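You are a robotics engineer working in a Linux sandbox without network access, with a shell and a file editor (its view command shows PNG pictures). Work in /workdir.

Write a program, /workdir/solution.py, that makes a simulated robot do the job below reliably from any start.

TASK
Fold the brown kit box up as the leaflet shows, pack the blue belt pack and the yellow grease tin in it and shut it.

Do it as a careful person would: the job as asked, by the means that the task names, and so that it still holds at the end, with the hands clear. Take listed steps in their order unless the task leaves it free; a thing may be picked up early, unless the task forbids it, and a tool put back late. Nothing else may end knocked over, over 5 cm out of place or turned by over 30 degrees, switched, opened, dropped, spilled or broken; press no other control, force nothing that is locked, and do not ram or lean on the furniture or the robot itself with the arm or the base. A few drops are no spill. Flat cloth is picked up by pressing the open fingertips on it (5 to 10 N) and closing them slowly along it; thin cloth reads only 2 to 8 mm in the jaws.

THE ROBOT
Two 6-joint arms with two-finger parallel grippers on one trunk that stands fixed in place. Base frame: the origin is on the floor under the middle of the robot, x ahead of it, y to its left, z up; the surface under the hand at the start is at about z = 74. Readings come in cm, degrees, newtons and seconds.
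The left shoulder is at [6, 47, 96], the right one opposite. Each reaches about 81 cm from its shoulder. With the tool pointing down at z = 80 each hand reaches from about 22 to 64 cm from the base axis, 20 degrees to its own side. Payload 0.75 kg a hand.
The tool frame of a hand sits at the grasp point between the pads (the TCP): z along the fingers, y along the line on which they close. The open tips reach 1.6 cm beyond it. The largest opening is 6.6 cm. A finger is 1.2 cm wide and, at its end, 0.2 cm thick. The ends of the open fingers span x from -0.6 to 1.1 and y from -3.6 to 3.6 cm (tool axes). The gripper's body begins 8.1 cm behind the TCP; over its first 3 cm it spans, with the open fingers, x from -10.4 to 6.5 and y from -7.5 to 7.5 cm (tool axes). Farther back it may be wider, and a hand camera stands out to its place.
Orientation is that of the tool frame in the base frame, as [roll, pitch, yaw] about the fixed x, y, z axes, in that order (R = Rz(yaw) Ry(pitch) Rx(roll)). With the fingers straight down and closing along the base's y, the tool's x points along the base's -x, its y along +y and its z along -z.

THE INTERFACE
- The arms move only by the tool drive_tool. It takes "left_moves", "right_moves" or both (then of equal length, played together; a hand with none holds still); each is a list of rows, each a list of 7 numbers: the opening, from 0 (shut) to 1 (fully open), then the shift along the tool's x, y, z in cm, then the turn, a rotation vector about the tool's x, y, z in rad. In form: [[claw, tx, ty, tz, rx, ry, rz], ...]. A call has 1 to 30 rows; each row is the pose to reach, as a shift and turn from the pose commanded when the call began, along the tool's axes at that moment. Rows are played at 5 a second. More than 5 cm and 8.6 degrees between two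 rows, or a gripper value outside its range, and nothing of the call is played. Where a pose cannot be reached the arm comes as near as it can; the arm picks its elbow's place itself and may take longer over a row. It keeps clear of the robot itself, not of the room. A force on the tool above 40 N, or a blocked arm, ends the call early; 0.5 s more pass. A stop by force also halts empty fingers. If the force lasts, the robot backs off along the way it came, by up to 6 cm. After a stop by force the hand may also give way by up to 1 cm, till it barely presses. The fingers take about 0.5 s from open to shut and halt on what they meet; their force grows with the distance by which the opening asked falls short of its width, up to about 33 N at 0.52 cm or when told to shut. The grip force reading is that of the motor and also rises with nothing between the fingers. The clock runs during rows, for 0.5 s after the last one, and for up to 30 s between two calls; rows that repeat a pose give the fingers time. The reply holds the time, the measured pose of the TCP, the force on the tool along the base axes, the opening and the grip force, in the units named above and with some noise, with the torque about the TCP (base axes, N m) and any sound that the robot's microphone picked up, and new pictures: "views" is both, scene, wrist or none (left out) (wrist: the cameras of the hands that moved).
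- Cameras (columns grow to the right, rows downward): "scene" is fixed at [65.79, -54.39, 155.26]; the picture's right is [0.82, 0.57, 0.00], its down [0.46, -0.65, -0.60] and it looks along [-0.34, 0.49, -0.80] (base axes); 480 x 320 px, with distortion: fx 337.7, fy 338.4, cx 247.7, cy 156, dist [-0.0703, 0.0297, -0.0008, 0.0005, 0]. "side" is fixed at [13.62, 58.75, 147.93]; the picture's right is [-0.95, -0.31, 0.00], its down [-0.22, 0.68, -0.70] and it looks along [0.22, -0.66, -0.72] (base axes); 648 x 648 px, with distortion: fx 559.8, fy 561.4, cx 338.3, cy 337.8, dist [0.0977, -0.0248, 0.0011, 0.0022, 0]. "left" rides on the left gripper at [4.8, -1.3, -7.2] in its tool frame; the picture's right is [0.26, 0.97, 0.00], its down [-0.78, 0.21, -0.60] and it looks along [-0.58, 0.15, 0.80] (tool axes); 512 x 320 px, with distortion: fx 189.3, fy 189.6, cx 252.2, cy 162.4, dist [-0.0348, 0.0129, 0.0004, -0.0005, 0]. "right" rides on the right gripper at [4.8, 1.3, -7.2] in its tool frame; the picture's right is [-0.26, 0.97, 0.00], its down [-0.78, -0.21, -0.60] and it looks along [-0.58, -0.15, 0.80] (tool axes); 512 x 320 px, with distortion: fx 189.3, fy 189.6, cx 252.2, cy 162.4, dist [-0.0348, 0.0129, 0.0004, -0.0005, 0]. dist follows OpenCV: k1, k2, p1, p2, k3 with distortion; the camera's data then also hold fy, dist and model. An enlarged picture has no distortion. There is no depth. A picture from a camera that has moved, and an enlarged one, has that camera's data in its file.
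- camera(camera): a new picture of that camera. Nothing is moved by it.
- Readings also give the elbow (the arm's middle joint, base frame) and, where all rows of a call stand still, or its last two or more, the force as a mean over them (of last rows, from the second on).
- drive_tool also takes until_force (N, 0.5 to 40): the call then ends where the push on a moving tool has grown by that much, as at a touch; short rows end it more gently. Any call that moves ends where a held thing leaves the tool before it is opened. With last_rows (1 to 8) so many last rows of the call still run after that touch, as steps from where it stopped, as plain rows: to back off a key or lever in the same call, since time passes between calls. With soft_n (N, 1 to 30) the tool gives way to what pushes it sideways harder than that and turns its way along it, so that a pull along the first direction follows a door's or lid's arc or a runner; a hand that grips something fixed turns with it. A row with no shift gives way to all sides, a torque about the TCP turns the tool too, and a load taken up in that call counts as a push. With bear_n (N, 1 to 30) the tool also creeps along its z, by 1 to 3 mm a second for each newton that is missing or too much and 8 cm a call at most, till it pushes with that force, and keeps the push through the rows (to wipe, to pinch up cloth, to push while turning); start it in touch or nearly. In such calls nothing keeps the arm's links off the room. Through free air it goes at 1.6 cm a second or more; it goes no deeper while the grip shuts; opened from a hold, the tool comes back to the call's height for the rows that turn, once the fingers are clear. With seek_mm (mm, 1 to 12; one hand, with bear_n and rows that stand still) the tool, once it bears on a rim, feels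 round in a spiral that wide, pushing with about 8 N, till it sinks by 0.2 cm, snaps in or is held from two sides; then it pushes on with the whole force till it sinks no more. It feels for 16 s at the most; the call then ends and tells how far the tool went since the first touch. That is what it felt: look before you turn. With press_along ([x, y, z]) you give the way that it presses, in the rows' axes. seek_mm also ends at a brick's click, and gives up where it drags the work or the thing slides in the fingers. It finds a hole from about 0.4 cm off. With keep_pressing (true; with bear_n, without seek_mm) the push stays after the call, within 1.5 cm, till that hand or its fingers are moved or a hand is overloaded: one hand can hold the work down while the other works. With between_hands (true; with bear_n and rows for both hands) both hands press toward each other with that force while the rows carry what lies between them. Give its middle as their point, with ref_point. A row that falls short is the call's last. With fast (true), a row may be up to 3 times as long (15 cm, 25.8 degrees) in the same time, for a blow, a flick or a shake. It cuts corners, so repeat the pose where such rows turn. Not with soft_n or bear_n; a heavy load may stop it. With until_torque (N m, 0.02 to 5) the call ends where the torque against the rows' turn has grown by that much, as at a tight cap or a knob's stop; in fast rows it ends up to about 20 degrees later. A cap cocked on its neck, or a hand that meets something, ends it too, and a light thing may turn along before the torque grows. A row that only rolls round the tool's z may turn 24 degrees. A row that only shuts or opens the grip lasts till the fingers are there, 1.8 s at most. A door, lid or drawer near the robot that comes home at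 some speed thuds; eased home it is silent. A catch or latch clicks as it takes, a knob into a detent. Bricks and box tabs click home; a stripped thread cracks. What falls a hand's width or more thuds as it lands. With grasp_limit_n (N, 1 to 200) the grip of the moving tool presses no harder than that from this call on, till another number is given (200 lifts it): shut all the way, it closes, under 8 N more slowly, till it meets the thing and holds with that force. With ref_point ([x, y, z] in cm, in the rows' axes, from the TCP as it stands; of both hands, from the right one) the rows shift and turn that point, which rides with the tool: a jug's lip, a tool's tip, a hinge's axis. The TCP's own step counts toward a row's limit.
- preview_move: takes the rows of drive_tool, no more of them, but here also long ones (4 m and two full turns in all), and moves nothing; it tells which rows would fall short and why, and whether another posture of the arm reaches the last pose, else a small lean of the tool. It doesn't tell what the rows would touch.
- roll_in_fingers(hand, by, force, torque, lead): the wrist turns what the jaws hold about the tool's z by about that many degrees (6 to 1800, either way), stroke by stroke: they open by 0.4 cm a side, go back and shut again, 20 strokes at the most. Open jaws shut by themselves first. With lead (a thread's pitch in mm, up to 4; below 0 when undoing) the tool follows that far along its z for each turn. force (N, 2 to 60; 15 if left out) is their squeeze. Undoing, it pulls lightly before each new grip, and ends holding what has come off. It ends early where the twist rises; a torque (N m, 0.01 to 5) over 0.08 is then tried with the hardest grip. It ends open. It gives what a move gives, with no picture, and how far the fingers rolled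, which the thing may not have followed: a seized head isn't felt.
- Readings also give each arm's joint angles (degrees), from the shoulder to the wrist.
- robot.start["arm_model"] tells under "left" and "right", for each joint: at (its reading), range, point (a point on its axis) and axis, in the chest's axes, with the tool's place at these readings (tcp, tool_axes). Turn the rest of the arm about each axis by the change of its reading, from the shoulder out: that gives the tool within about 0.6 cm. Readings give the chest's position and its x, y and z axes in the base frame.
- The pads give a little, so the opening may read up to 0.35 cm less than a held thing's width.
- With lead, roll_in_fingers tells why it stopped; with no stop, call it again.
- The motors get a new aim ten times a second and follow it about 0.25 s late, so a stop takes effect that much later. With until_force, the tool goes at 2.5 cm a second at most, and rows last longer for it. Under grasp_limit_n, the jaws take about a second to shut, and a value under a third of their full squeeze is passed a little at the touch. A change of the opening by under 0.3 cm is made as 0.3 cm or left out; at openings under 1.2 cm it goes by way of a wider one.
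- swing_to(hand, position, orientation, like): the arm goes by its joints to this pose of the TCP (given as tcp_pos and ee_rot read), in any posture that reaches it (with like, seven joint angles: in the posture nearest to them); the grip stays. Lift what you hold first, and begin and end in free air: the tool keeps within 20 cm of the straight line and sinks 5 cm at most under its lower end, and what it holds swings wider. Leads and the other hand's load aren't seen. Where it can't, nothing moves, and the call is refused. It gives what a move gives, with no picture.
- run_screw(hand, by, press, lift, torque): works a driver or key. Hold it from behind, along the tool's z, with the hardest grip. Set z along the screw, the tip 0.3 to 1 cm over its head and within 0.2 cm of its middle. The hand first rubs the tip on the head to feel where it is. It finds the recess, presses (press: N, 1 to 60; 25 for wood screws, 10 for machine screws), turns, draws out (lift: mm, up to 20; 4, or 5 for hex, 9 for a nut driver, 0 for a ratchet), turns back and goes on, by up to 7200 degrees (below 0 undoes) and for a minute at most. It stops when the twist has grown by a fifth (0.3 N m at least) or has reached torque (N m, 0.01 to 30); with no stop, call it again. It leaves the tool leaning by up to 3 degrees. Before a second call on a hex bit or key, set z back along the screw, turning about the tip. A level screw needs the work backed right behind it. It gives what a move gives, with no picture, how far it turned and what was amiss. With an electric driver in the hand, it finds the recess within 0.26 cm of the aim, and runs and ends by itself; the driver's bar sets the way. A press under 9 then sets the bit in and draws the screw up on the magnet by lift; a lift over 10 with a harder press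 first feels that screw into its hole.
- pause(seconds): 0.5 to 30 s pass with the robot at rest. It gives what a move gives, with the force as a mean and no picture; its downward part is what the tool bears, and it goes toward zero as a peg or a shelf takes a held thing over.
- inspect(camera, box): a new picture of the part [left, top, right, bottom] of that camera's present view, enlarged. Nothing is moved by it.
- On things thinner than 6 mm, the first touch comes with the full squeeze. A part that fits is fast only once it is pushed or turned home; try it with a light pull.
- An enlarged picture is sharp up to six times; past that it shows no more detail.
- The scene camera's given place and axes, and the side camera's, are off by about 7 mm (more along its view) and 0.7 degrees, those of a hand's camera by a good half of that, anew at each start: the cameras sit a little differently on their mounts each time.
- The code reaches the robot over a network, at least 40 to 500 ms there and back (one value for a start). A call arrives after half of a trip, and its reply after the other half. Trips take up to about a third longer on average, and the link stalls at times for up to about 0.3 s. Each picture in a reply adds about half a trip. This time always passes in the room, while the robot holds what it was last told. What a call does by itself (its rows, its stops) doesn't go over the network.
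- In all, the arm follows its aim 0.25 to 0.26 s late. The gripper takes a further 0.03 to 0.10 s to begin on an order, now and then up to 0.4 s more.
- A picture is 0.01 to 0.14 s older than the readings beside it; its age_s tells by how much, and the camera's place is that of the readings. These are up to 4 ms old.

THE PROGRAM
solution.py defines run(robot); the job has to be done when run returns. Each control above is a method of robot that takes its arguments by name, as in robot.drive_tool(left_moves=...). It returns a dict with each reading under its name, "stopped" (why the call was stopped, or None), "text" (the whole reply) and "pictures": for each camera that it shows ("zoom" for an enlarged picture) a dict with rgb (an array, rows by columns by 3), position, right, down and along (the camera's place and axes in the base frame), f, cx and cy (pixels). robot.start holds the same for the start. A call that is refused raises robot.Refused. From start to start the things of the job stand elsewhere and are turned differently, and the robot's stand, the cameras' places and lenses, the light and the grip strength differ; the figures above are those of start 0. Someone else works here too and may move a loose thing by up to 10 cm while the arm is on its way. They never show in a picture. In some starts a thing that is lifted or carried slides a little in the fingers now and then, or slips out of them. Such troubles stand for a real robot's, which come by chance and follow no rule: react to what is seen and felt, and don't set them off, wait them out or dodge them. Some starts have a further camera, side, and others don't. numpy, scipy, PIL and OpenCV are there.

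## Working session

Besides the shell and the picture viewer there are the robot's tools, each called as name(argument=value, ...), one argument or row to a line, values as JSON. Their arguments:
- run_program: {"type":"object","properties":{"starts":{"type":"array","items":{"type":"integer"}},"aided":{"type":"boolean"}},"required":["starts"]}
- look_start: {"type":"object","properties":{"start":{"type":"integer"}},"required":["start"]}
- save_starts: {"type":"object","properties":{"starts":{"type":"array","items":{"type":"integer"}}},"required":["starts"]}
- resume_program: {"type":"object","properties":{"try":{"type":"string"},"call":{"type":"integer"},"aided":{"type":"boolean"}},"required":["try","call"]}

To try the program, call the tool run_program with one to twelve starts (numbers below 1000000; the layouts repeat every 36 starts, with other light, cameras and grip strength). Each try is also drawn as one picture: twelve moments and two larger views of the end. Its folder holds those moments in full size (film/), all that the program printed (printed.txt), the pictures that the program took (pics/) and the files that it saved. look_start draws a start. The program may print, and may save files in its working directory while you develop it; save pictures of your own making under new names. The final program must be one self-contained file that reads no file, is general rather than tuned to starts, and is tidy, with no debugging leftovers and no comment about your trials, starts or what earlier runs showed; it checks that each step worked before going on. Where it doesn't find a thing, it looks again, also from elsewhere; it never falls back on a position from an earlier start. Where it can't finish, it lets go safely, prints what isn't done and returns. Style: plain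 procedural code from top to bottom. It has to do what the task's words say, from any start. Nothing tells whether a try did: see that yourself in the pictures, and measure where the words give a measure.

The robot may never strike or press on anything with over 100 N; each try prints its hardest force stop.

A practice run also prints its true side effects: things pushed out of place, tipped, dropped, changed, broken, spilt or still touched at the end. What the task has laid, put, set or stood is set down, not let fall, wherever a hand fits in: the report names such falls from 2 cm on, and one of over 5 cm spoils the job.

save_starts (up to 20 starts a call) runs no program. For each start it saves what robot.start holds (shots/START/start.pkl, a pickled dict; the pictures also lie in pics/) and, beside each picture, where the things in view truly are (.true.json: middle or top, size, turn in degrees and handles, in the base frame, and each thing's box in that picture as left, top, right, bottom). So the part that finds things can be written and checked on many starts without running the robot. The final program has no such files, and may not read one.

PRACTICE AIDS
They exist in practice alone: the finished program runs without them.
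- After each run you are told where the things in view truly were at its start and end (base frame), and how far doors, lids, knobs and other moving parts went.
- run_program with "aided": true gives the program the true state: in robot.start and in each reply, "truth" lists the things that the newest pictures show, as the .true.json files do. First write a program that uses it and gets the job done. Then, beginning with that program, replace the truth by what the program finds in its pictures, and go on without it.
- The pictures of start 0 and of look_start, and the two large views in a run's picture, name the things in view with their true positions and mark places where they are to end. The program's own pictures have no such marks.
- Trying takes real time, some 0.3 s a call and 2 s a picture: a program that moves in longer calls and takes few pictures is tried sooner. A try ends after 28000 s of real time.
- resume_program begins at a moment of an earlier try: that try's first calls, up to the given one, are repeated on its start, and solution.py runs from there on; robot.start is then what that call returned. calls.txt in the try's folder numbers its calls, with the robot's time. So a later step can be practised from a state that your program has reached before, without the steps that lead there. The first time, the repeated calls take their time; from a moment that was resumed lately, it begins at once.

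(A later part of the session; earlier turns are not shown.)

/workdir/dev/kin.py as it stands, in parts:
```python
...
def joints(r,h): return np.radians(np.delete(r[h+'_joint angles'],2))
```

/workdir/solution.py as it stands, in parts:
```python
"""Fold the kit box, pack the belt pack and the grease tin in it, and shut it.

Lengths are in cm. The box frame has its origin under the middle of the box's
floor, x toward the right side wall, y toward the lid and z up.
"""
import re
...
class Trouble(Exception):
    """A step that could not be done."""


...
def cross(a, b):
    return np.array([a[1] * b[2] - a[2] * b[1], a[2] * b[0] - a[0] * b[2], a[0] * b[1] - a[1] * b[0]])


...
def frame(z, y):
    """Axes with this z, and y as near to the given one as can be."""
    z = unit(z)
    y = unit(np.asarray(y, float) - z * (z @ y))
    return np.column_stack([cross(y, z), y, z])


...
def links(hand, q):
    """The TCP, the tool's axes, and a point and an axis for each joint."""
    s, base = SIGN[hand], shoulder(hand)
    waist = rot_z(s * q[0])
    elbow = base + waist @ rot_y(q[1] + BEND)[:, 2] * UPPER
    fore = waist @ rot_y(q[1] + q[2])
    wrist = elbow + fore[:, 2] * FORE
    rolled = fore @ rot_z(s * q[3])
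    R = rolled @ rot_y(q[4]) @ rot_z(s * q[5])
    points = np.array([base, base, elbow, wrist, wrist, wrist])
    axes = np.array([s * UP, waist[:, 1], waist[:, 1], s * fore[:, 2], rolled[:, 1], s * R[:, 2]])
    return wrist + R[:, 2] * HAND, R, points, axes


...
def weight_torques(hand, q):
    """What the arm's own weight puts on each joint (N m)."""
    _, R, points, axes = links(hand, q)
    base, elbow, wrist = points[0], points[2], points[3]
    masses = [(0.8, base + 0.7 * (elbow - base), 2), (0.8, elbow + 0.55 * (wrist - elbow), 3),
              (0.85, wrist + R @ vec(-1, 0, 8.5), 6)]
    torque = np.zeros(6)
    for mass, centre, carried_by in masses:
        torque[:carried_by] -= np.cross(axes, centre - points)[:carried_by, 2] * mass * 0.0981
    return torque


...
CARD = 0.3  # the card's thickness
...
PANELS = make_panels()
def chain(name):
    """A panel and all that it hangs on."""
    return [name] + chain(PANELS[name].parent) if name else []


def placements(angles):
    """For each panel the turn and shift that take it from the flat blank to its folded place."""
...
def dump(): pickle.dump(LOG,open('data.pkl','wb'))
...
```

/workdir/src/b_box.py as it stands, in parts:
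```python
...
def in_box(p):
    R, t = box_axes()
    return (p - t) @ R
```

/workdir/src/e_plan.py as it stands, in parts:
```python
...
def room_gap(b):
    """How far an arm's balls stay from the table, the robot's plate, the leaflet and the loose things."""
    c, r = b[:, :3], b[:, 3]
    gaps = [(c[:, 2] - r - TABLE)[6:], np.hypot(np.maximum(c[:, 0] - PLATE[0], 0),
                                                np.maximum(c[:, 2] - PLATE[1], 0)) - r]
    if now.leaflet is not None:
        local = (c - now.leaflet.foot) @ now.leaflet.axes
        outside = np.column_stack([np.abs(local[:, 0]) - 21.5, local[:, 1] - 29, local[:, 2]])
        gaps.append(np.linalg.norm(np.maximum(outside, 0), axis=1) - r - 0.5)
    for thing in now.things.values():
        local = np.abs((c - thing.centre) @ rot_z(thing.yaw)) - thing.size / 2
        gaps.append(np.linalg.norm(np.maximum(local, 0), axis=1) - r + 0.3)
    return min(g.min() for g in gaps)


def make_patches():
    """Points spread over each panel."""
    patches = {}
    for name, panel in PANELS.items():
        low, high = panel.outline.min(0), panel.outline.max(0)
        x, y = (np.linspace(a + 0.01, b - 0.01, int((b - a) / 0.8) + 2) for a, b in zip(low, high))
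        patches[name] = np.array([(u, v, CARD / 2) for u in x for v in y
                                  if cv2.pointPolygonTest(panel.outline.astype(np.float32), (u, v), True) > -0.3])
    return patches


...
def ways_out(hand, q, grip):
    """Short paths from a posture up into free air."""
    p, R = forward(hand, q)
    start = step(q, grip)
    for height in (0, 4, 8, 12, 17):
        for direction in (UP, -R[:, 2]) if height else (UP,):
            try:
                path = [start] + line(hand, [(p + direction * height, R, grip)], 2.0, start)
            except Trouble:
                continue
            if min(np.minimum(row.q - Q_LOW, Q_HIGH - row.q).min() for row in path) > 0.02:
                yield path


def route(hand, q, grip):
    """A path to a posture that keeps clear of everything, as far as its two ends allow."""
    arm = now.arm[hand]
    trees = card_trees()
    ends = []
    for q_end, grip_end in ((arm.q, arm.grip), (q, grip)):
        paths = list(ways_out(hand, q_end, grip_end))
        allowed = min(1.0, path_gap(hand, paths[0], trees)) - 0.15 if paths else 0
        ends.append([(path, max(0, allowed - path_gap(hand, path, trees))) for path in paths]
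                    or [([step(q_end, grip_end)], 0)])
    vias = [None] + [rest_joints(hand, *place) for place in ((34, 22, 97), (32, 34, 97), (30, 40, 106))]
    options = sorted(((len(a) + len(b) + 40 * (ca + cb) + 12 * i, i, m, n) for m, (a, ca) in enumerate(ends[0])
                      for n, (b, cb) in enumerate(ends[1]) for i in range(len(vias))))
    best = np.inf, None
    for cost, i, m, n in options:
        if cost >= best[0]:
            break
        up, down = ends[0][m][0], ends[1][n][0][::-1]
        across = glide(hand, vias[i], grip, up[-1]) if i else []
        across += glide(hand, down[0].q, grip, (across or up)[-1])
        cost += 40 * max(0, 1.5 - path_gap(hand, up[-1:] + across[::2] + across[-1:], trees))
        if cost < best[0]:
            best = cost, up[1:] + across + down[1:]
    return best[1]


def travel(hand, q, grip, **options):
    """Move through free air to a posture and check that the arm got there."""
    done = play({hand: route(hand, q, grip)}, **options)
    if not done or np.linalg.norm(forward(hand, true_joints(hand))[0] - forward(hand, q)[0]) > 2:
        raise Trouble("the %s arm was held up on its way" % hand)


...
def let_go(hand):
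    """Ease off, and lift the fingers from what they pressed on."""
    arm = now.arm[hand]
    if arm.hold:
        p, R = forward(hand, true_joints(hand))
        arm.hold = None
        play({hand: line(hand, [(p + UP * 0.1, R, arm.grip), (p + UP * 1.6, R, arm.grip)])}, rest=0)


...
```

View /workdir/v/a.png

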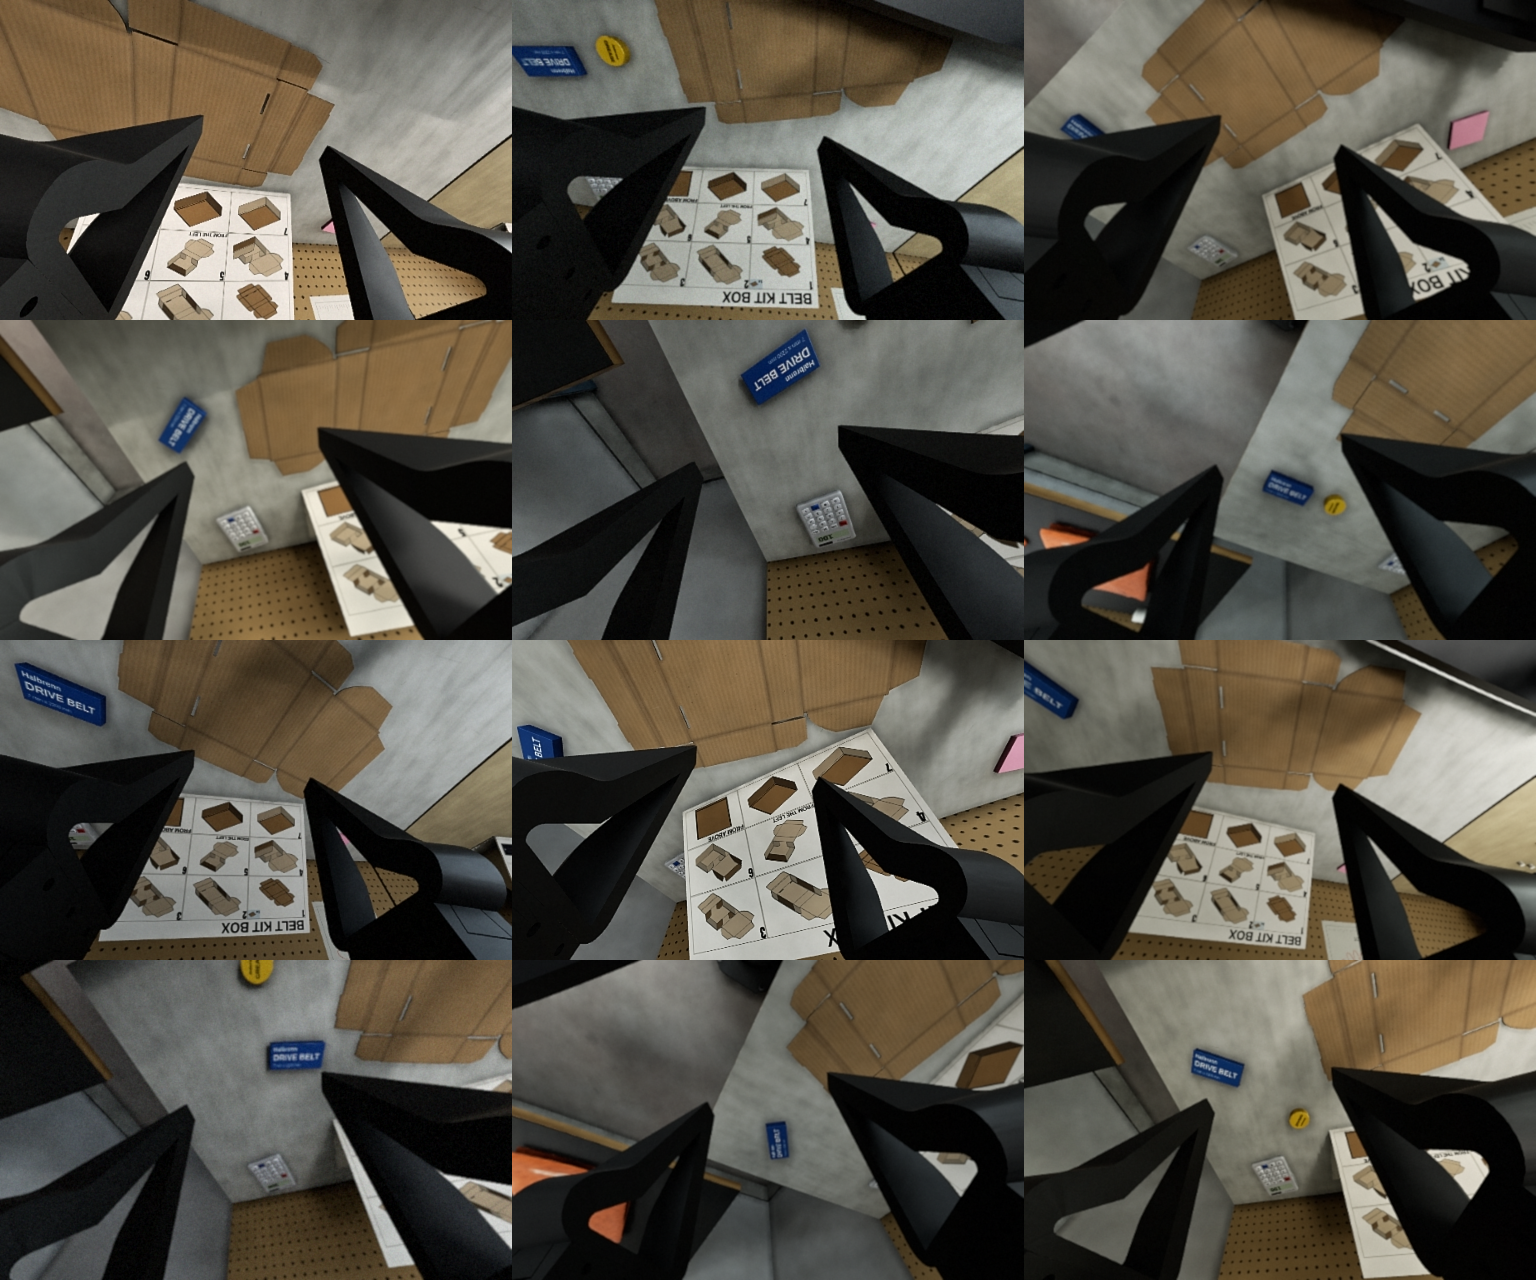

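```bash
cd /workdir && mkdir -p old && cp -r src old/src1 && cp dev/devlib.py old/devlib1.py && cat > src/a_base.py <<'EOF'
"""Fold the kit box, pack the belt pack and the grease tin in it, and shut it.

Lengths are in cm. The box frame has its origin under the middle of the box's
floor, x toward the right side wall, y toward the lid and z up.
"""
import re
from itertools import product
from types import SimpleNamespace

import cv2
import numpy as np
from scipy.ndimage import map_coordinates
from scipy.optimize import least_squares
from scipy.spatial import cKDTree
from scipy.spatial.transform import Rotation

TABLE = 74.0
HANDS = ("left", "right")
SIGN = {"left": -1, "right": 1}
OTHER = {"left": "right", "right": "left"}
UP = np.array([0.0, 0.0, 1.0])

now = SimpleNamespace()  # all that is known of the robot and the work


class Trouble(Exception):
    """A step that could not be done."""


# ---------------------------------------------------------------- small geometry

def vec(*values):
    return np.array(values, float)


def length(v):
    return np.linalg.norm(v, axis=-1)


def unit(v):
    return v / length(v)[..., None]


def turn(rotvec):
    return cv2.Rodrigues(np.asarray(rotvec, float))[0]


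def rotvec_of(R):
    return Rotation.from_matrix(R).as_rotvec()


def rot_y(a):
    c, s, o = np.cos(a), np.sin(a), np.zeros(np.shape(a))
    return np.stack([c, o, s, o, o + 1, o, -s, o, c], -1).reshape(*o.shape, 3, 3)


def rot_z(a):
    c, s, o = np.cos(a), np.sin(a), np.zeros(np.shape(a))
    return np.stack([c, -s, o, s, c, o, o, o, o + 1], -1).reshape(*o.shape, 3, 3)


def frame(z, y):
    """Axes with this z, and y as near to the given one as can be."""
    x = unit(np.cross(y, z))
    return np.stack([x, np.cross(unit(z), x), unit(z)], -1)


def grid(*ranges):
    """Every combination of some values, one to a row."""
    return np.stack(np.meshgrid(*ranges, indexing="ij"), -1).reshape(-1, len(ranges)).astype(float)


DOWN = frame(-UP, vec(0, 1, 0))  # the tool's axes with the fingers straight down


# ---------------------------------------------------------------- the arms' geometry

UPPER, BEND, FORE, HAND = 30.585, np.arctan2(5.955, 30), 30.0, 19.97
Q_LOW = np.radians([-175, -104, 2, -175, -105, -175])
Q_HIGH = np.radians([175, 70, 178, 175, 126, 175])
OPENING = 6.6
TIP = vec(0.25, 0, 1.6)  # the end of the shut fingers, in tool axes


def shoulder(hand):
    return vec(6, -47 * SIGN[hand], 96)


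def links(hand, q):
    """The TCP, the tool's axes, and a point and an axis for each joint."""
    s, q = SIGN[hand], np.moveaxis(q, -1, 0)
    waist = rot_z(s * q[0])
    base = shoulder(hand) + 0 * waist[..., 2]
    elbow = base + (waist @ rot_y(q[1] + BEND))[..., 2] * UPPER
    fore = waist @ rot_y(q[1] + q[2])
    wrist = elbow + fore[..., 2] * FORE
    rolled = fore @ rot_z(s * q[3])
    R = rolled @ rot_y(q[4]) @ rot_z(s * q[5])
    points = [base, base, elbow, wrist, wrist, wrist]
    axes = [s * waist[..., 2], waist[..., 1], waist[..., 1], s * fore[..., 2], rolled[..., 1], s * R[..., 2]]
    return wrist + R[..., 2] * HAND, R, np.stack(points, -2), np.stack(axes, -2)


def forward(hand, q):
    return links(hand, q)[:2]


def inverse(hand, p, R):
    """The joint angles for a pose, with the wrist bent down; they are NaN where it is out of reach."""
    s = SIGN[hand]
    w = p - R[..., 2] * HAND - shoulder(hand)
    d = length(w)
    d = np.where((d > 8) & (d < UPPER + FORE - 0.01), d, np.nan)
    waist = np.arctan2(w[..., 1], w[..., 0])
    lift = np.arccos(w[..., 2] / d) - np.arccos((UPPER ** 2 + d * d - FORE ** 2) / (2 * UPPER * d)) - BEND
    elbow = np.pi + BEND - np.arccos((UPPER ** 2 + FORE ** 2 - d * d) / (2 * UPPER * FORE))
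    M = np.swapaxes(rot_z(waist) @ rot_y(lift + elbow), -1, -2) @ R
    return np.stack([s * waist, lift, elbow, s * np.arctan2(M[..., 1, 2], M[..., 0, 2]),
                     np.arccos(np.clip(M[..., 2, 2], -1, 1)), s * np.arctan2(M[..., 2, 1], -M[..., 2, 0])], -1)


def joint_torques(hand, q, force):
    """What a force (N) at the fingertips asks of each joint (N m)."""
    p, R, points, axes = links(hand, q)
    return np.sum(np.cross(axes, (p + R @ TIP)[..., None, :] - points) * force[..., None, :], -1) / 100


def weight_torques(hand, q):
    """What the arm's own weight puts on each joint (N m)."""
    _, R, points, axes = links(hand, q)
    base, elbow, wrist = (points[..., i, :] for i in (0, 2, 3))
    masses = [(0.8, base + 0.7 * (elbow - base), 2), (0.8, elbow + 0.55 * (wrist - elbow), 3),
              (0.85, wrist + R @ vec(-1, 0, 8.5), 6)]
    return -0.0981 * sum(np.cross(axes, centre[..., None, :] - points)[..., 2] * mass * (np.arange(6) < carried_by)
                         for mass, centre, carried_by in masses)


EOF
cat > src/c_move.py <<'EOF'
# ---------------------------------------------------------------- moving the arms

STIFFNESS = vec(100, 265, 227, 100, 95, 15)  # N m per rad
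SAG = np.radians([0, 0.145, 0.17, 0.6, 1.0, 1.0])  # rad per N m of the arm's weight
STICK = np.radians([0.22, 0.75, 0.42, 0.15, 0.11, 0.33])  # how far friction holds each joint back


def read_joints(hand):
    """The motors' angles, taken from the TCP's reading since that has more digits."""
    r = now.reading
    rough = np.radians(np.delete(r[hand + "_joint angles"], 2))
    R = Rotation.from_euler("xyz", r[hand + "_ee_rot"], degrees=True).as_matrix()
    fine = inverse(hand, vec(*r[hand + "_tcp_pos"]), R)
    return fine if np.abs(fine - rough).max() < 0.005 else rough


def true_joints(hand):
    return read_joints(hand) + now.arm[hand].offset


def jaws(hand):
    return now.reading[hand + "_gripper_width"]


def tip_at(hand, side=0):
    """Where the end of the fingers is, in the box frame: their middle, or the finger on one side."""
    p, R = forward(hand, true_joints(hand))
    return in_box(p + R @ (TIP + vec(0, side * jaws(hand) / 2, 0)))


def take_over(hand):
    """Start following an arm from where it rests; a swing on the spot makes its commanded pose known."""
    arm = now.arm[hand]
    q = read_joints(hand)
    p, R = forward(hand, q - SAG * weight_torques(hand, q))
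    now.reading = now.robot.swing_to(hand=hand, position=p.tolist(),
                                     orientation=Rotation.from_matrix(R).as_euler("xyz", degrees=True).tolist())
    arm.commanded = p, R
    arm.q = true_joints(hand)
    arm.grip = min(1.0, jaws(hand) / (OPENING - 0.05))
    arm.drift = np.zeros(6)
    arm.push = np.zeros(3)


def step(q, grip, push=(0, 0, 0)):
    """One row of a path: joint angles, the opening (0 to 1) and a force to exert."""
    return SimpleNamespace(q=q, grip=grip, push=vec(*push))


def line(hand, poses, pace=1.0, start=None):
    """Rows along straight lines through poses: (TCP, axes, opening), or with a force as a fourth."""
    last = start or now.arm[hand]
    grip, push = last.grip, last.push
    p, R = forward(hand, last.q)
    path = []
    for p1, R1, grip1, *force in poses:
        push1 = force[0] if force else np.zeros(3)
        swing = rotvec_of(R.T @ R1)
        n = int(max(length(p1 - p) / pace, np.degrees(length(swing)) / min(6, 5 * pace),
                    length(push1 - push) / 4, abs(grip1 - grip) / 0.3) - 1e-3) + 1
        ks = np.arange(1, n + 1) / n
        qs = inverse(hand, p + ks[:, None] * (p1 - p), np.array([R @ turn(k * swing) for k in ks]))
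        if np.isnan(qs).any():
            raise Trouble("the %s hand can't reach" % hand)
        path += [step(q, grip + k * (grip1 - grip), push + k * (push1 - push)) for q, k in zip(qs, ks)]
        p, R, grip, push = p1, R1, grip1, push1
    return path


def glide(hand, q0, q1, grip):
    """Rows along a straight line in the joints."""
    p, R = forward(hand, np.linspace(q0, q1, 9))
    far = length(np.diff(p, axis=0)).max() * 8
    wide = length(rotvec_of(np.swapaxes(R[:-1], 1, 2) @ R[1:])).max() * 8
    n = int(max(far / 3.5, np.degrees(wide) / 7)) + 1
    return [step(q, grip) for q in np.linspace(q0, q1, n + 1)[1:]]


def aims(hand, path):
    """The poses to command so that the soft, sticking joints follow a path, and each joint's way of moving."""
    arm = now.arm[hand]
    q = np.array([row.q for row in path])
    load = joint_torques(hand, q, np.array([row.push for row in path])) / STIFFNESS
    drifts = [arm.drift]
    for change in np.diff(np.vstack([arm.q, q]), axis=0):
        drifts.append(np.clip(drifts[-1] + change / np.radians(0.1), -1, 1))
    drifts = np.array(drifts[1:])
    return list(zip(*forward(hand, q - arm.offset - SAG * weight_torques(hand, q) + STICK * drifts + load), drifts))


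def play(paths, rest=1, carrying=False):
    """Play paths of one or both hands together; `rest` more rows let them settle."""
    count = max(len(path) for path in paths.values()) + rest
    paths = {hand: path + path[-1:] * (count - len(path)) for hand, path in paths.items()}
    wanted = {hand: aims(hand, path) for hand, path in paths.items()}
    rows = []
    before = {hand: now.arm[hand].commanded for hand in paths}
    for i in range(count):
        shifts = {h: (wanted[h][i][0] - before[h][0], rotvec_of(before[h][1].T @ wanted[h][i][1])) for h in paths}
        n = int(max(max(length(d) / 4.8, np.degrees(length(w)) / 8.3) for d, w in shifts.values())) + 1
        for k in np.arange(1, n + 1) / n:
            rows.append((i, {h: (before[h][0] + k * d, before[h][1] @ turn(k * w)) for h, (d, w) in shifts.items()}))
        before = rows[-1][1]
    for first in range(0, len(rows), 30):
        part = rows[first:first + 30]
        moves = {}
        for hand, path in paths.items():
            p0, R0 = now.arm[hand].commanded
            moves[hand + "_moves"] = [[float(np.clip(path[i].grip, 0, 1)), *(R0.T @ (poses[hand][0] - p0)).tolist(),
                                       *rotvec_of(R0.T @ poses[hand][1]).tolist()] for i, poses in part]
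        now.reading = now.robot.drive_tool(**moves, views="none")
        now.clicks += sum(said.count("click") for said in re.findall("heard:.*", now.reading["text"]))
        why = now.reading["stopped"]
        if why:
            for hand in paths:
                take_over(hand)
            if carrying or "left the tool" not in why:  # card that slides between the fingers counts as held
                raise Trouble("a hand was " + why)
            i = part[min(int(re.search(r"\d+", why).group()), len(part)) - 1][0]
            return play({hand: path[i:] for hand, path in paths.items()}, 0)
        i, poses = part[-1]
        for hand, path in paths.items():
            arm = now.arm[hand]
            arm.commanded, arm.drift = poses[hand], wanted[hand][i][2]
            arm.q, arm.grip, arm.push = path[i].q, path[i].grip, path[i].push


EOF
python3 - <<'EOF'
import pickle,numpy as np
for s in range(36):
    d=pickle.load(open(f'shots/{s}/start.pkl','rb')); c=d['pictures']['scene']
    print(s,d['left_tcp_pos'],d['right_tcp_pos'],np.round(c['position']),np.round(c['along'],2),c['rgb'].shape[:2],round(c['f']),d['pictures']['left']['rgb'].shape[:2],d['pictures']['left']['f'])
EOF
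grep -h "left the tool" runs/*/log.txt | head -3 | cut -c1-300
```

```text
0 [33.83, 10.0, 97.94] [35.57, -21.94, 105.22] [ 66. -54. 155.] [-0.34  0.49 -0.8 ] (320, 480) 338 (320, 512) 189.3
1 [38.43, 16.34, 97.25] [32.15, -14.68, 101.76] [-13. -41. 154.] [ 0.45  0.46 -0.76] (320, 480) 343 (320, 512) 189.3
2 [28.92, 0.68, 105.91] [40.14, -41.56, 99.79] [ 51.  51. 162.] [-0.21 -0.61 -0.76] (320, 480) 352 (320, 512) 189.3
3 [28.34, 5.89, 105.89] [37.77, -29.65, 102.85] [ 25.  72. 139.] [ 0.19 -0.75 -0.64] (320, 480) 309 (320, 512) 189.3
4 [28.84, 0.32, 104.13] [41.31, -41.92, 105.15] [ 13. -59. 162.] [ 0.22  0.5  -0.84] (320, 480) 332 (320, 512) 189.3
5 [28.6, -2.63, 94.08] [34.41, -37.27, 105.85] [ 62.  49. 148.] [-0.31 -0.6  -0.74] (320, 480) 302 (320, 512) 189.3
6 [35.42, 22.22, 104.09] [32.48, -13.84, 105.86] [ 15.  85. 136.] [ 0.27 -0.74 -0.62] (320, 480) 306 (320, 512) 189.3
7 [34.17, 8.93, 98.15] [35.92, -27.08, 104.24] [-68.  62. 206.] [ 0.61 -0.36 -0.71] (320, 480) 410 (320, 512) 189.3
8 [35.17, 2.74, 102.68] [35.86, -35.96, 101.49] [ 18.  76. 137.] [ 0.24 -0.75 -0.62] (320, 480) 356 (320, 512) 189.3
9 [31.19, 16.75, 106.32] [32.55, -13.72, 100.06] [ 65. -62. 135.] [-0.34  0.73 -0.59] (320, 480) 371 (320, 512) 189.3
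10 [31.99, 15.13, 106.55] [33.41, -11.32, 98.18] [ 16.  90. 182.] [ 0.18 -0.58 -0.79] (320, 480) 410 (320, 512) 189.3
11 [41.09, 30.56, 103.34] [28.59, -3.07, 103.57] [ 55. -50. 132.] [-0.29  0.76 -0.58] (320, 480) 408 (320, 512) 189.3
12 [34.02, 9.49, 102.09] [42.69, -35.41, 101.36] [ 23.  80. 135.] [ 0.15 -0.77 -0.61] (320, 480) 410 (320, 512) 189.3
13 [33.06, 12.5, 99.76] [44.64, -26.03, 98.55] [ 21.  79. 135.] [ 0.14 -0.79 -0.59] (320, 480) 410 (320, 512) 189.3
14 [34.28, 8.6, 103.07] [33.34, -25.2, 104.89] [-31. -68. 221.] [ 0.4   0.43 -0.81] (320, 480) 410 (320, 512) 189.3
15 [34.85, 5.71, 100.82] [35.59, -21.87, 101.83] [ 31.  70. 140.] [ 0.21 -0.73 -0.66] (320, 480) 296 (320, 512) 189.3
16 [35.13, 3.18, 101.04] [42.51, -41.34, 102.91] [ 27. 105. 154.] [ 0.11 -0.83 -0.55] (320, 480) 410 (320, 512) 189.3
17 [34.35, 8.07, 101.72] [46.97, -34.63, 98.65] [ 16.  76. 133.] [ 0.18 -0.81 -0.55] (320, 480) 346 (320, 512) 189.3
18 [36.25, 20.76, 101.62] [33.17, -12.21, 104.22] [ 64. -53. 145.] [-0.3   0.64 -0.71] (320, 480) 355 (320, 512) 189.3
19 [40.3, 10.75, 96.41] [45.35, -32.14, 101.49] [-11. -35. 152.] [ 0.56  0.34 -0.76] (320, 480) 404 (320, 512) 189.3
20 [35.02, 3.8, 98.77] [33.97, -24.44, 107.13] [ 27. -76. 132.] [ 0.18  0.78 -0.6 ] (320, 480) 410 (320, 512) 189.3
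21 [39.01, 61.52, 93.57] [29.73, -32.84, 103.54] [-24.  67. 157.] [ 0.55 -0.55 -0.63] (320, 480) 339 (320, 512) 189.3
22 [34.19, 8.68, 102.94] [36.14, -29.32, 96.78] [ 68.  53. 144.] [-0.37 -0.6  -0.71] (320, 480) 301 (320, 512) 189.3
23 [28.41, 5.42, 106.66] [35.66, -21.85, 106.06] [ 42. -76. 141.] [-0.09  0.72 -0.69] (320, 480) 347 (320, 512) 189.3
24 [34.86, 5.39, 98.22] [41.7, -37.59, 104.39] [  8. -50. 162.] [ 0.28  0.5  -0.82] (320, 480) 341 (320, 512) 189.3
25 [34.98, 4.47, 99.21] [40.81, -32.96, 103.9] [ 54.  69. 134.] [-0.16 -0.79 -0.58] (320, 480) 336 (320, 512) 189.3
26 [38.86, 15.2, 97.42] [30.14, -73.94, 99.37] [ 31.  69. 149.] [ 0.25 -0.68 -0.69] (320, 480) 279 (320, 512) 189.3
27 [37.51, 25.06, 98.9] [35.66, -67.55, 97.3] [ 76. -75. 161.] [-0.29  0.69 -0.66] (320, 480) 410 (320, 512) 189.3
28 [36.95, 19.4, 98.48] [31.17, -16.64, 106.5] [ 30. -72. 133.] [ 0.08  0.81 -0.58] (320, 480) 380 (320, 512) 189.3
29 [27.91, 7.49, 106.23] [31.34, -16.33, 105.49] [ 20. -23. 181.] [ 0.11  0.19 -0.98] (320, 480) 265 (320, 512) 189.3
30 [35.06, 3.64, 103.21] [45.32, -33.22, 99.38] [ 18.  84. 177.] [ 0.12 -0.66 -0.74] (320, 480) 410 (320, 512) 189.3
31 [28.69, 2.92, 105.29] [36.7, -33.23, 104.03] [ 34.  56. 148.] [ 0.11 -0.66 -0.75] (320, 480) 297 (320, 512) 189.3
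32 [28.91, 1.48, 106.65] [30.76, -35.35, 100.02] [ 20.  64. 147.] [ 0.16 -0.67 -0.73] (320, 480) 306 (320, 512) 189.3
33 [32.28, 14.45, 102.34] [31.83, -15.39, 104.28] [ 13. -93. 151.] [ 0.31  0.76 -0.57] (320, 480) 410 (320, 512) 189.3
34 [34.43, 7.67, 102.52] [45.48, -39.15, 101.85] [ -7.  93. 154.] [ 0.37 -0.74 -0.56] (320, 480) 410 (320, 512) 189.3
35 [28.88, 1.97, 106.46] [37.31, -27.08, 97.27] [-23. -53. 147.] [ 0.59  0.5  -0.63] (320, 480) 410 (320, 512) 189.3
STOPPED stopped in row 3 (right hand): the held thing left the tool; the commanded pose is now the measured one time: 395.1
```

```bash
cd /workdir && rm src/d_see.py src/e_plan.py src/f_shift.py src/g_fold.py && sed -i 's/^from scipy.spatial import cKDTree$/from scipy.spatial import cKDTree\nfrom scipy.spatial.distance import cdist/' src/a_base.py && cat > src/d_room.py <<'EOF'
# ---------------------------------------------------------------- keeping clear of things

# An arm is a row of balls: three for each finger, the camera, the gripper's body, and the forearm.
FINGER_BALLS = [(0.25, 0.3, 0.4, 0.75), (0.2, 0.7, -1.8, 1.4), (0.2, 1.2, -5, 2.2)]
HAND_BALLS = np.array([(x, s * y, z, r) for s in (1, -1) for x, y, z, r in FINGER_BALLS]
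                      + [(4.8, 0, -8.2, 1.8)] + [(0, y, -9.6, 2.2) for y in (-5.5, -2.7, 0, 2.7, 5.5)]
                      + [(-8.6, 0, -11.5, 3), (-4.5, 0, -12.5, 2.5), (0, 0, -13, 3.6), (0, 0, -17, 3.2)])
RADII = np.r_[HAND_BALLS[:, 3], np.full(7, 3.3)]
PLATE = vec(17, 83.5)  # the front and the top of the plate that the arms stand on


def hand_balls(hand, p, R, grip):
    local = HAND_BALLS[:, :3] + np.zeros(np.shape(grip) + (1, 1))
    local[..., :6, 1] += np.multiply.outer(grip, vec(1, 1, 1, -1, -1, -1) * OPENING / 2)
    local[..., 6, 1] = 1.3 * SIGN[hand]
    return p[..., None, :] + local @ np.swapaxes(R, -1, -2)


def balls(hand, q, grip):
    p, R, points, _ = links(hand, q)
    forearm = np.linspace(points[..., 3, :], points[..., 2, :], 7, axis=-2)
    return np.concatenate([hand_balls(hand, p, R, grip), forearm], -2)


def arm_gap(ones, others):
    """How far each of some postures of one arm stays from all of some postures of the other."""
    gaps = cdist(ones.reshape(-1, 3), others.reshape(-1, 3)) - np.resize(RADII, others.size // 3)
    return (gaps.min(1).reshape(ones.shape[:-1]) - RADII).min(-1)


def leaflet_gap(points):
    """How far points are from the leaflet and the stand behind it."""
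    if now.leaflet is None:
        return np.full(points.shape[:-1], np.inf)
    local = (points - now.leaflet.foot) @ now.leaflet.axes
    local[..., 0] = np.abs(local[..., 0])
    return length(np.maximum(local - (21.3, 29.8, 0), 0)) - now.leaflet.doubt


def thing_gap(thing, points):
    local = np.abs((points - vec(*thing.pose[:2], TABLE)) @ rot_z(thing.pose[2]))
    return length(np.maximum(local - thing.size * (0.5, 0.5, 1), 0))


def room_gap(centres, things=None):
    """How far an arm's balls stay from the table, the robot's plate, the leaflet and the loose things."""
    x, z = centres[..., 0], centres[..., 2]
    gaps = [np.where(np.arange(len(RADII)) < 6, np.inf, z - TABLE), leaflet_gap(centres),
            np.hypot(np.maximum(x - PLATE[0], 0), np.maximum(z - PLATE[1], 0))]
    gaps += [thing_gap(thing, centres) + 0.3 for thing in (now.things if things is None else things)]
    return (np.min(gaps, 0) - RADII).min(-1)


def make_patches():
    """Points spread over each panel."""
    patches = {}
    for name, panel in PANELS.items():
        low, high = panel.outline.min(0), panel.outline.max(0)
        spots = grid(*(np.linspace(a + 0.01, b - 0.01, int((b - a) / 0.8) + 2) for a, b in zip(low, high)))
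        patches[name] = np.array([(u, v, CARD / 2) for u, v in spots
                                  if cv2.pointPolygonTest(panel.outline.astype(np.float32), (u, v), True) > -0.3])
    return patches


PATCHES = make_patches()


def card_points(bends=None, skip=()):
    """Points all over the card, in the box frame, with some creases changed and what hangs on others left out."""
    return np.vstack([PATCHES[name] @ A.T + b for name, (A, b) in placements({**now.angles, **(bends or {})}).items()
                      if not set(chain(name)) & set(skip)])


def raised(points):
    return cKDTree(np.vstack([points[points[:, 2] > 0.7], (0, 0, -99)]))


def card_gap(centres, card, touchable=None):
    """How far balls in the box frame stay from the raised card; the fingers may have less of it to avoid."""
    def gap(tree, part):
        return (tree.query(centres[..., part, :], distance_upper_bound=9)[0] - RADII[part]).min(-1)

    return np.minimum(gap(touchable or card, slice(6)) + 0.6, gap(card, slice(6, centres.shape[-2])))


def joint_cost(q):
    """How awkward postures are: 0 when easy, infinite when out of the question."""
    margin = np.degrees(np.min([np.minimum(q - Q_LOW, Q_HIGH - q).min(-1), q[..., 4], q[..., 2]], 0))
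    margin = np.min([margin - 7, np.degrees(q[..., 4]) - 18, np.degrees(q[..., 2]) - 30], 0)
    cost = np.maximum(0, 1 - margin / 18) + 0.1 * np.maximum(0, np.abs(q[..., 3]) - 1) + 0.05 * np.abs(q[..., 5])
    return np.where(margin >= 0, cost, np.inf)


def tightness(gap, enough):
    return np.where(gap < 0, np.inf, 2 * np.maximum(0, 1 - gap / enough) ** 2)


def free_gap(hand, q, grip, card):
    """How close postures come to anything at all, the other arm included."""
    other = now.arm[OTHER[hand]]
    centres = balls(hand, q, grip)
    return np.min([arm_gap(centres, balls(OTHER[hand], other.q, other.grip)) - 1, room_gap(centres),
                   card_gap(in_box(centres), card), centres[..., :6, 2].min(-1) - TABLE - 1], 0)


def rest_joints(hand, x=30, y=36, z=100):
    return inverse(hand, vec(x, -y * SIGN[hand], z), DOWN)


def ways_out(hand, q, grip):
    """Short paths from a posture up into free air."""
    p, R = forward(hand, q)
    start = step(q, grip)
    yield [start]
    for height, direction in product((4, 8, 12, 17), (UP, -R[:, 2])):
        try:
            path = [start] + line(hand, [(p + direction * height, R, grip)], 2.0, start)
        except Trouble:
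            continue
        qs = np.array([row.q for row in path])
        if np.minimum(qs - Q_LOW, Q_HIGH - qs).min() > 0.02 and np.abs(np.diff(qs, axis=0)).max() < 0.5:
            yield path


def route(hand, q, grip):
    """A path to a posture that keeps clear of everything, as far as its two ends allow."""
    def gap(path):
        return free_gap(hand, np.array([row.q for row in path]), np.array([row.grip for row in path]), card).min()

    arm, card = now.arm[hand], raised(card_points())
    ends = []
    for end in ((arm.q, arm.grip), (q, grip)):
        paths = list(ways_out(hand, *end))
        allowed = min(1.0, gap(paths[0])) - 0.15
        ends.append([(path, len(path) + 40 * max(0, allowed - gap(path))) for path in paths])
    vias = [[]] + [[rest_joints(hand, *place)] for place in ((34, 22, 98), (30, 36, 100), (30, 40, 108))]
    options = [(a + b + 12 * i, up, via, down[::-1]) for (up, a), (down, b) in product(*ends)
               for i, via in enumerate(vias)]
    best = np.inf, None
    for cost, up, via, down in sorted(options, key=lambda option: option[0]):
        if cost >= best[0]:
            break
        qs = [up[-1].q, *via, down[0].q]
        across = [row for a, b in zip(qs, qs[1:]) for row in glide(hand, a, b, grip)]
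        cost += 40 * max(0, 2 - gap(up[-1:] + across))
        if cost < best[0]:
            best = cost, up[1:] + across + down[1:]
    return best[1]


def travel(hand, q, grip, rest=0):
    """Move through free air to a posture and check that the arm got there."""
    play({hand: route(hand, q, grip)}, rest)
    if length(forward(hand, true_joints(hand))[0] - forward(hand, q)[0]) > 2:
        raise Trouble("the %s arm was held up on its way" % hand)


def let_go(hand):
    """Ease off, and lift the fingers from what they pressed on."""
    arm = now.arm[hand]
    if arm.hold:
        p, R = forward(hand, true_joints(hand))
        arm.hold = None
        play({hand: line(hand, [(p + UP * 0.1, R, arm.grip), (p + UP * 1.6, R, arm.grip)])}, rest=0)


def retire(hand):
    let_go(hand)
    if np.abs(now.arm[hand].q - rest_joints(hand)).max() > 0.1:
        travel(hand, rest_joints(hand), 1)


EOF
python3 - <<'EOF'
import re
s=open('/workdir/src/d_room.py').read()
s=s.replace('''    margin = np.degrees(np.min([np.minimum(q - Q_LOW, Q_HIGH - q).min(-1), q[..., 4], q[..., 2]], 0))
    margin = np.min([margin - 7, np.degrees(q[..., 4]) - 18, np.degrees(q[..., 2]) - 30], 0)
''','''    margin = np.degrees(np.minimum(q - Q_LOW - np.radians([0, 0, 21, 0, 116, 0]), Q_HIGH - q).min(-1)) - 7
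''').replace('''    """How awkward postures are: 0 when easy, infinite when out of the question."""''','''    """How awkward postures are (near a limit, or with a straight elbow or wrist): 0 when easy."""''')
open('/workdir/src/d_room.py','w').write(s)
EOF
cat > dev/collect1.py <<'EOF'
import pickle,time
def run(robot):
    now.robot=robot; now.reading=robot.start; now.clicks=0
    now.arm={h:SimpleNamespace(offset=np.zeros(6),hold=None) for h in HANDS}
    now.angles={n:0.0 for n in PANELS}; now.things=[]; now.leaflet=None; now.box=vec(40,0,0)
    t0=time.time()
    for h in HANDS: take_over(h)
    data=[]
    def shot(h):
        r=robot.camera(camera=h); data.append(dict(cam=h,pic=r['pictures'][h],q={k:read_joints(k) for k in HANDS},w={k:jaws(k) for k in HANDS},truth=r.get('truth'),keys=list(r)))
    for h in HANDS: travel(h,rest_joints(h,30,40,106),1)
    shot('scene')
    for h in HANDS:
        s=SIGN[h]
        for p,tilt,head,spin in (((28,-20*s,110),0,0,0),((30,-16*s,108),35,0,0),((34,-8*s,110),15,50*s,0),((36,-26*s,110),10,0,-40*s)):
            R=rot_z(np.radians(head))@rot_y(-np.radians(tilt))@rot_z(-np.radians(head))@DOWN@rot_z(np.radians(spin))
            q=inverse(h,vec(*p),R); print(h,np.degrees(q).round(),joint_cost(q))
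            travel(h,q,1,rest=2); shot(h)
        travel(h,rest_joints(h,30,40,106),1)
    pickle.dump(data,open('data.pkl','wb')); print('real',t0,time.time()-t0,time.process_time())
EOF
cat src/[a-d]_*.py dev/collect1.py > solution.py; python3 - <<'EOF'
exec(open('/workdir/solution.py').read())
for h in HANDS:
        s=SIGN[h]
        for p,tilt,head,spin in (((28,-20*s,110),0,0,0),((30,-16*s,108),35,0,0),((34,-8*s,110),15,50*s,0),((36,-26*s,110),10,0,-40*s)):
            R=rot_z(np.radians(head))@rot_y(-np.radians(tilt))@rot_z(-np.radians(head))@DOWN@rot_z(np.radians(spin))
            q=inverse(h,vec(*p),R); print(h,np.degrees(q).round(),joint_cost(q), abs(forward(h,q)[1]-R).max(), weight_torques(h,q).round(2))
EOF
```

```text
left [51. -2. 84. -0. 97. 51.] 0.04435435075802627 2.220446049250313e-16 [-0.    4.92  3.82  0.06  0.05 -0.  ]
left [ 68.  -5.  99. -34.  74.  74.] 0.06444257533744485 2.220446049250313e-16 [-0.    4.73  3.97  0.44  0.13 -0.  ]
left [55. 15. 64. -1. 86. 55.] 0.04778975429849493 1.1102230246251565e-16 [-0.    6.86  3.95  0.08  0.23  0.02]
left [38. -4. 87. -6. 89. -2.] 0.0016640812177822256 1.1102230246251565e-16 [-0.    4.82  3.95  0.07  0.18 -0.01]
right [51. -2. 84.  0. 97. 51.] 0.04435435075802627 2.220446049250313e-16 [-0.    4.92  3.82  0.06  0.05 -0.  ]
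right [ 68.  -5.  99. -34.  74.  74.] 0.06444257533744485 2.220446049250313e-16 [-0.    4.73  3.97  0.44  0.13 -0.  ]
right [55. 15. 64. -1. 86. 55.] 0.04778975429849493 1.1102230246251565e-16 [-0.    6.86  3.95  0.08  0.23  0.02]
right [38. -4. 87. -6. 89. -2.] 0.0016640812177822256 1.1102230246251565e-16 [-0.    4.82  3.95  0.07  0.18 -0.01]
```

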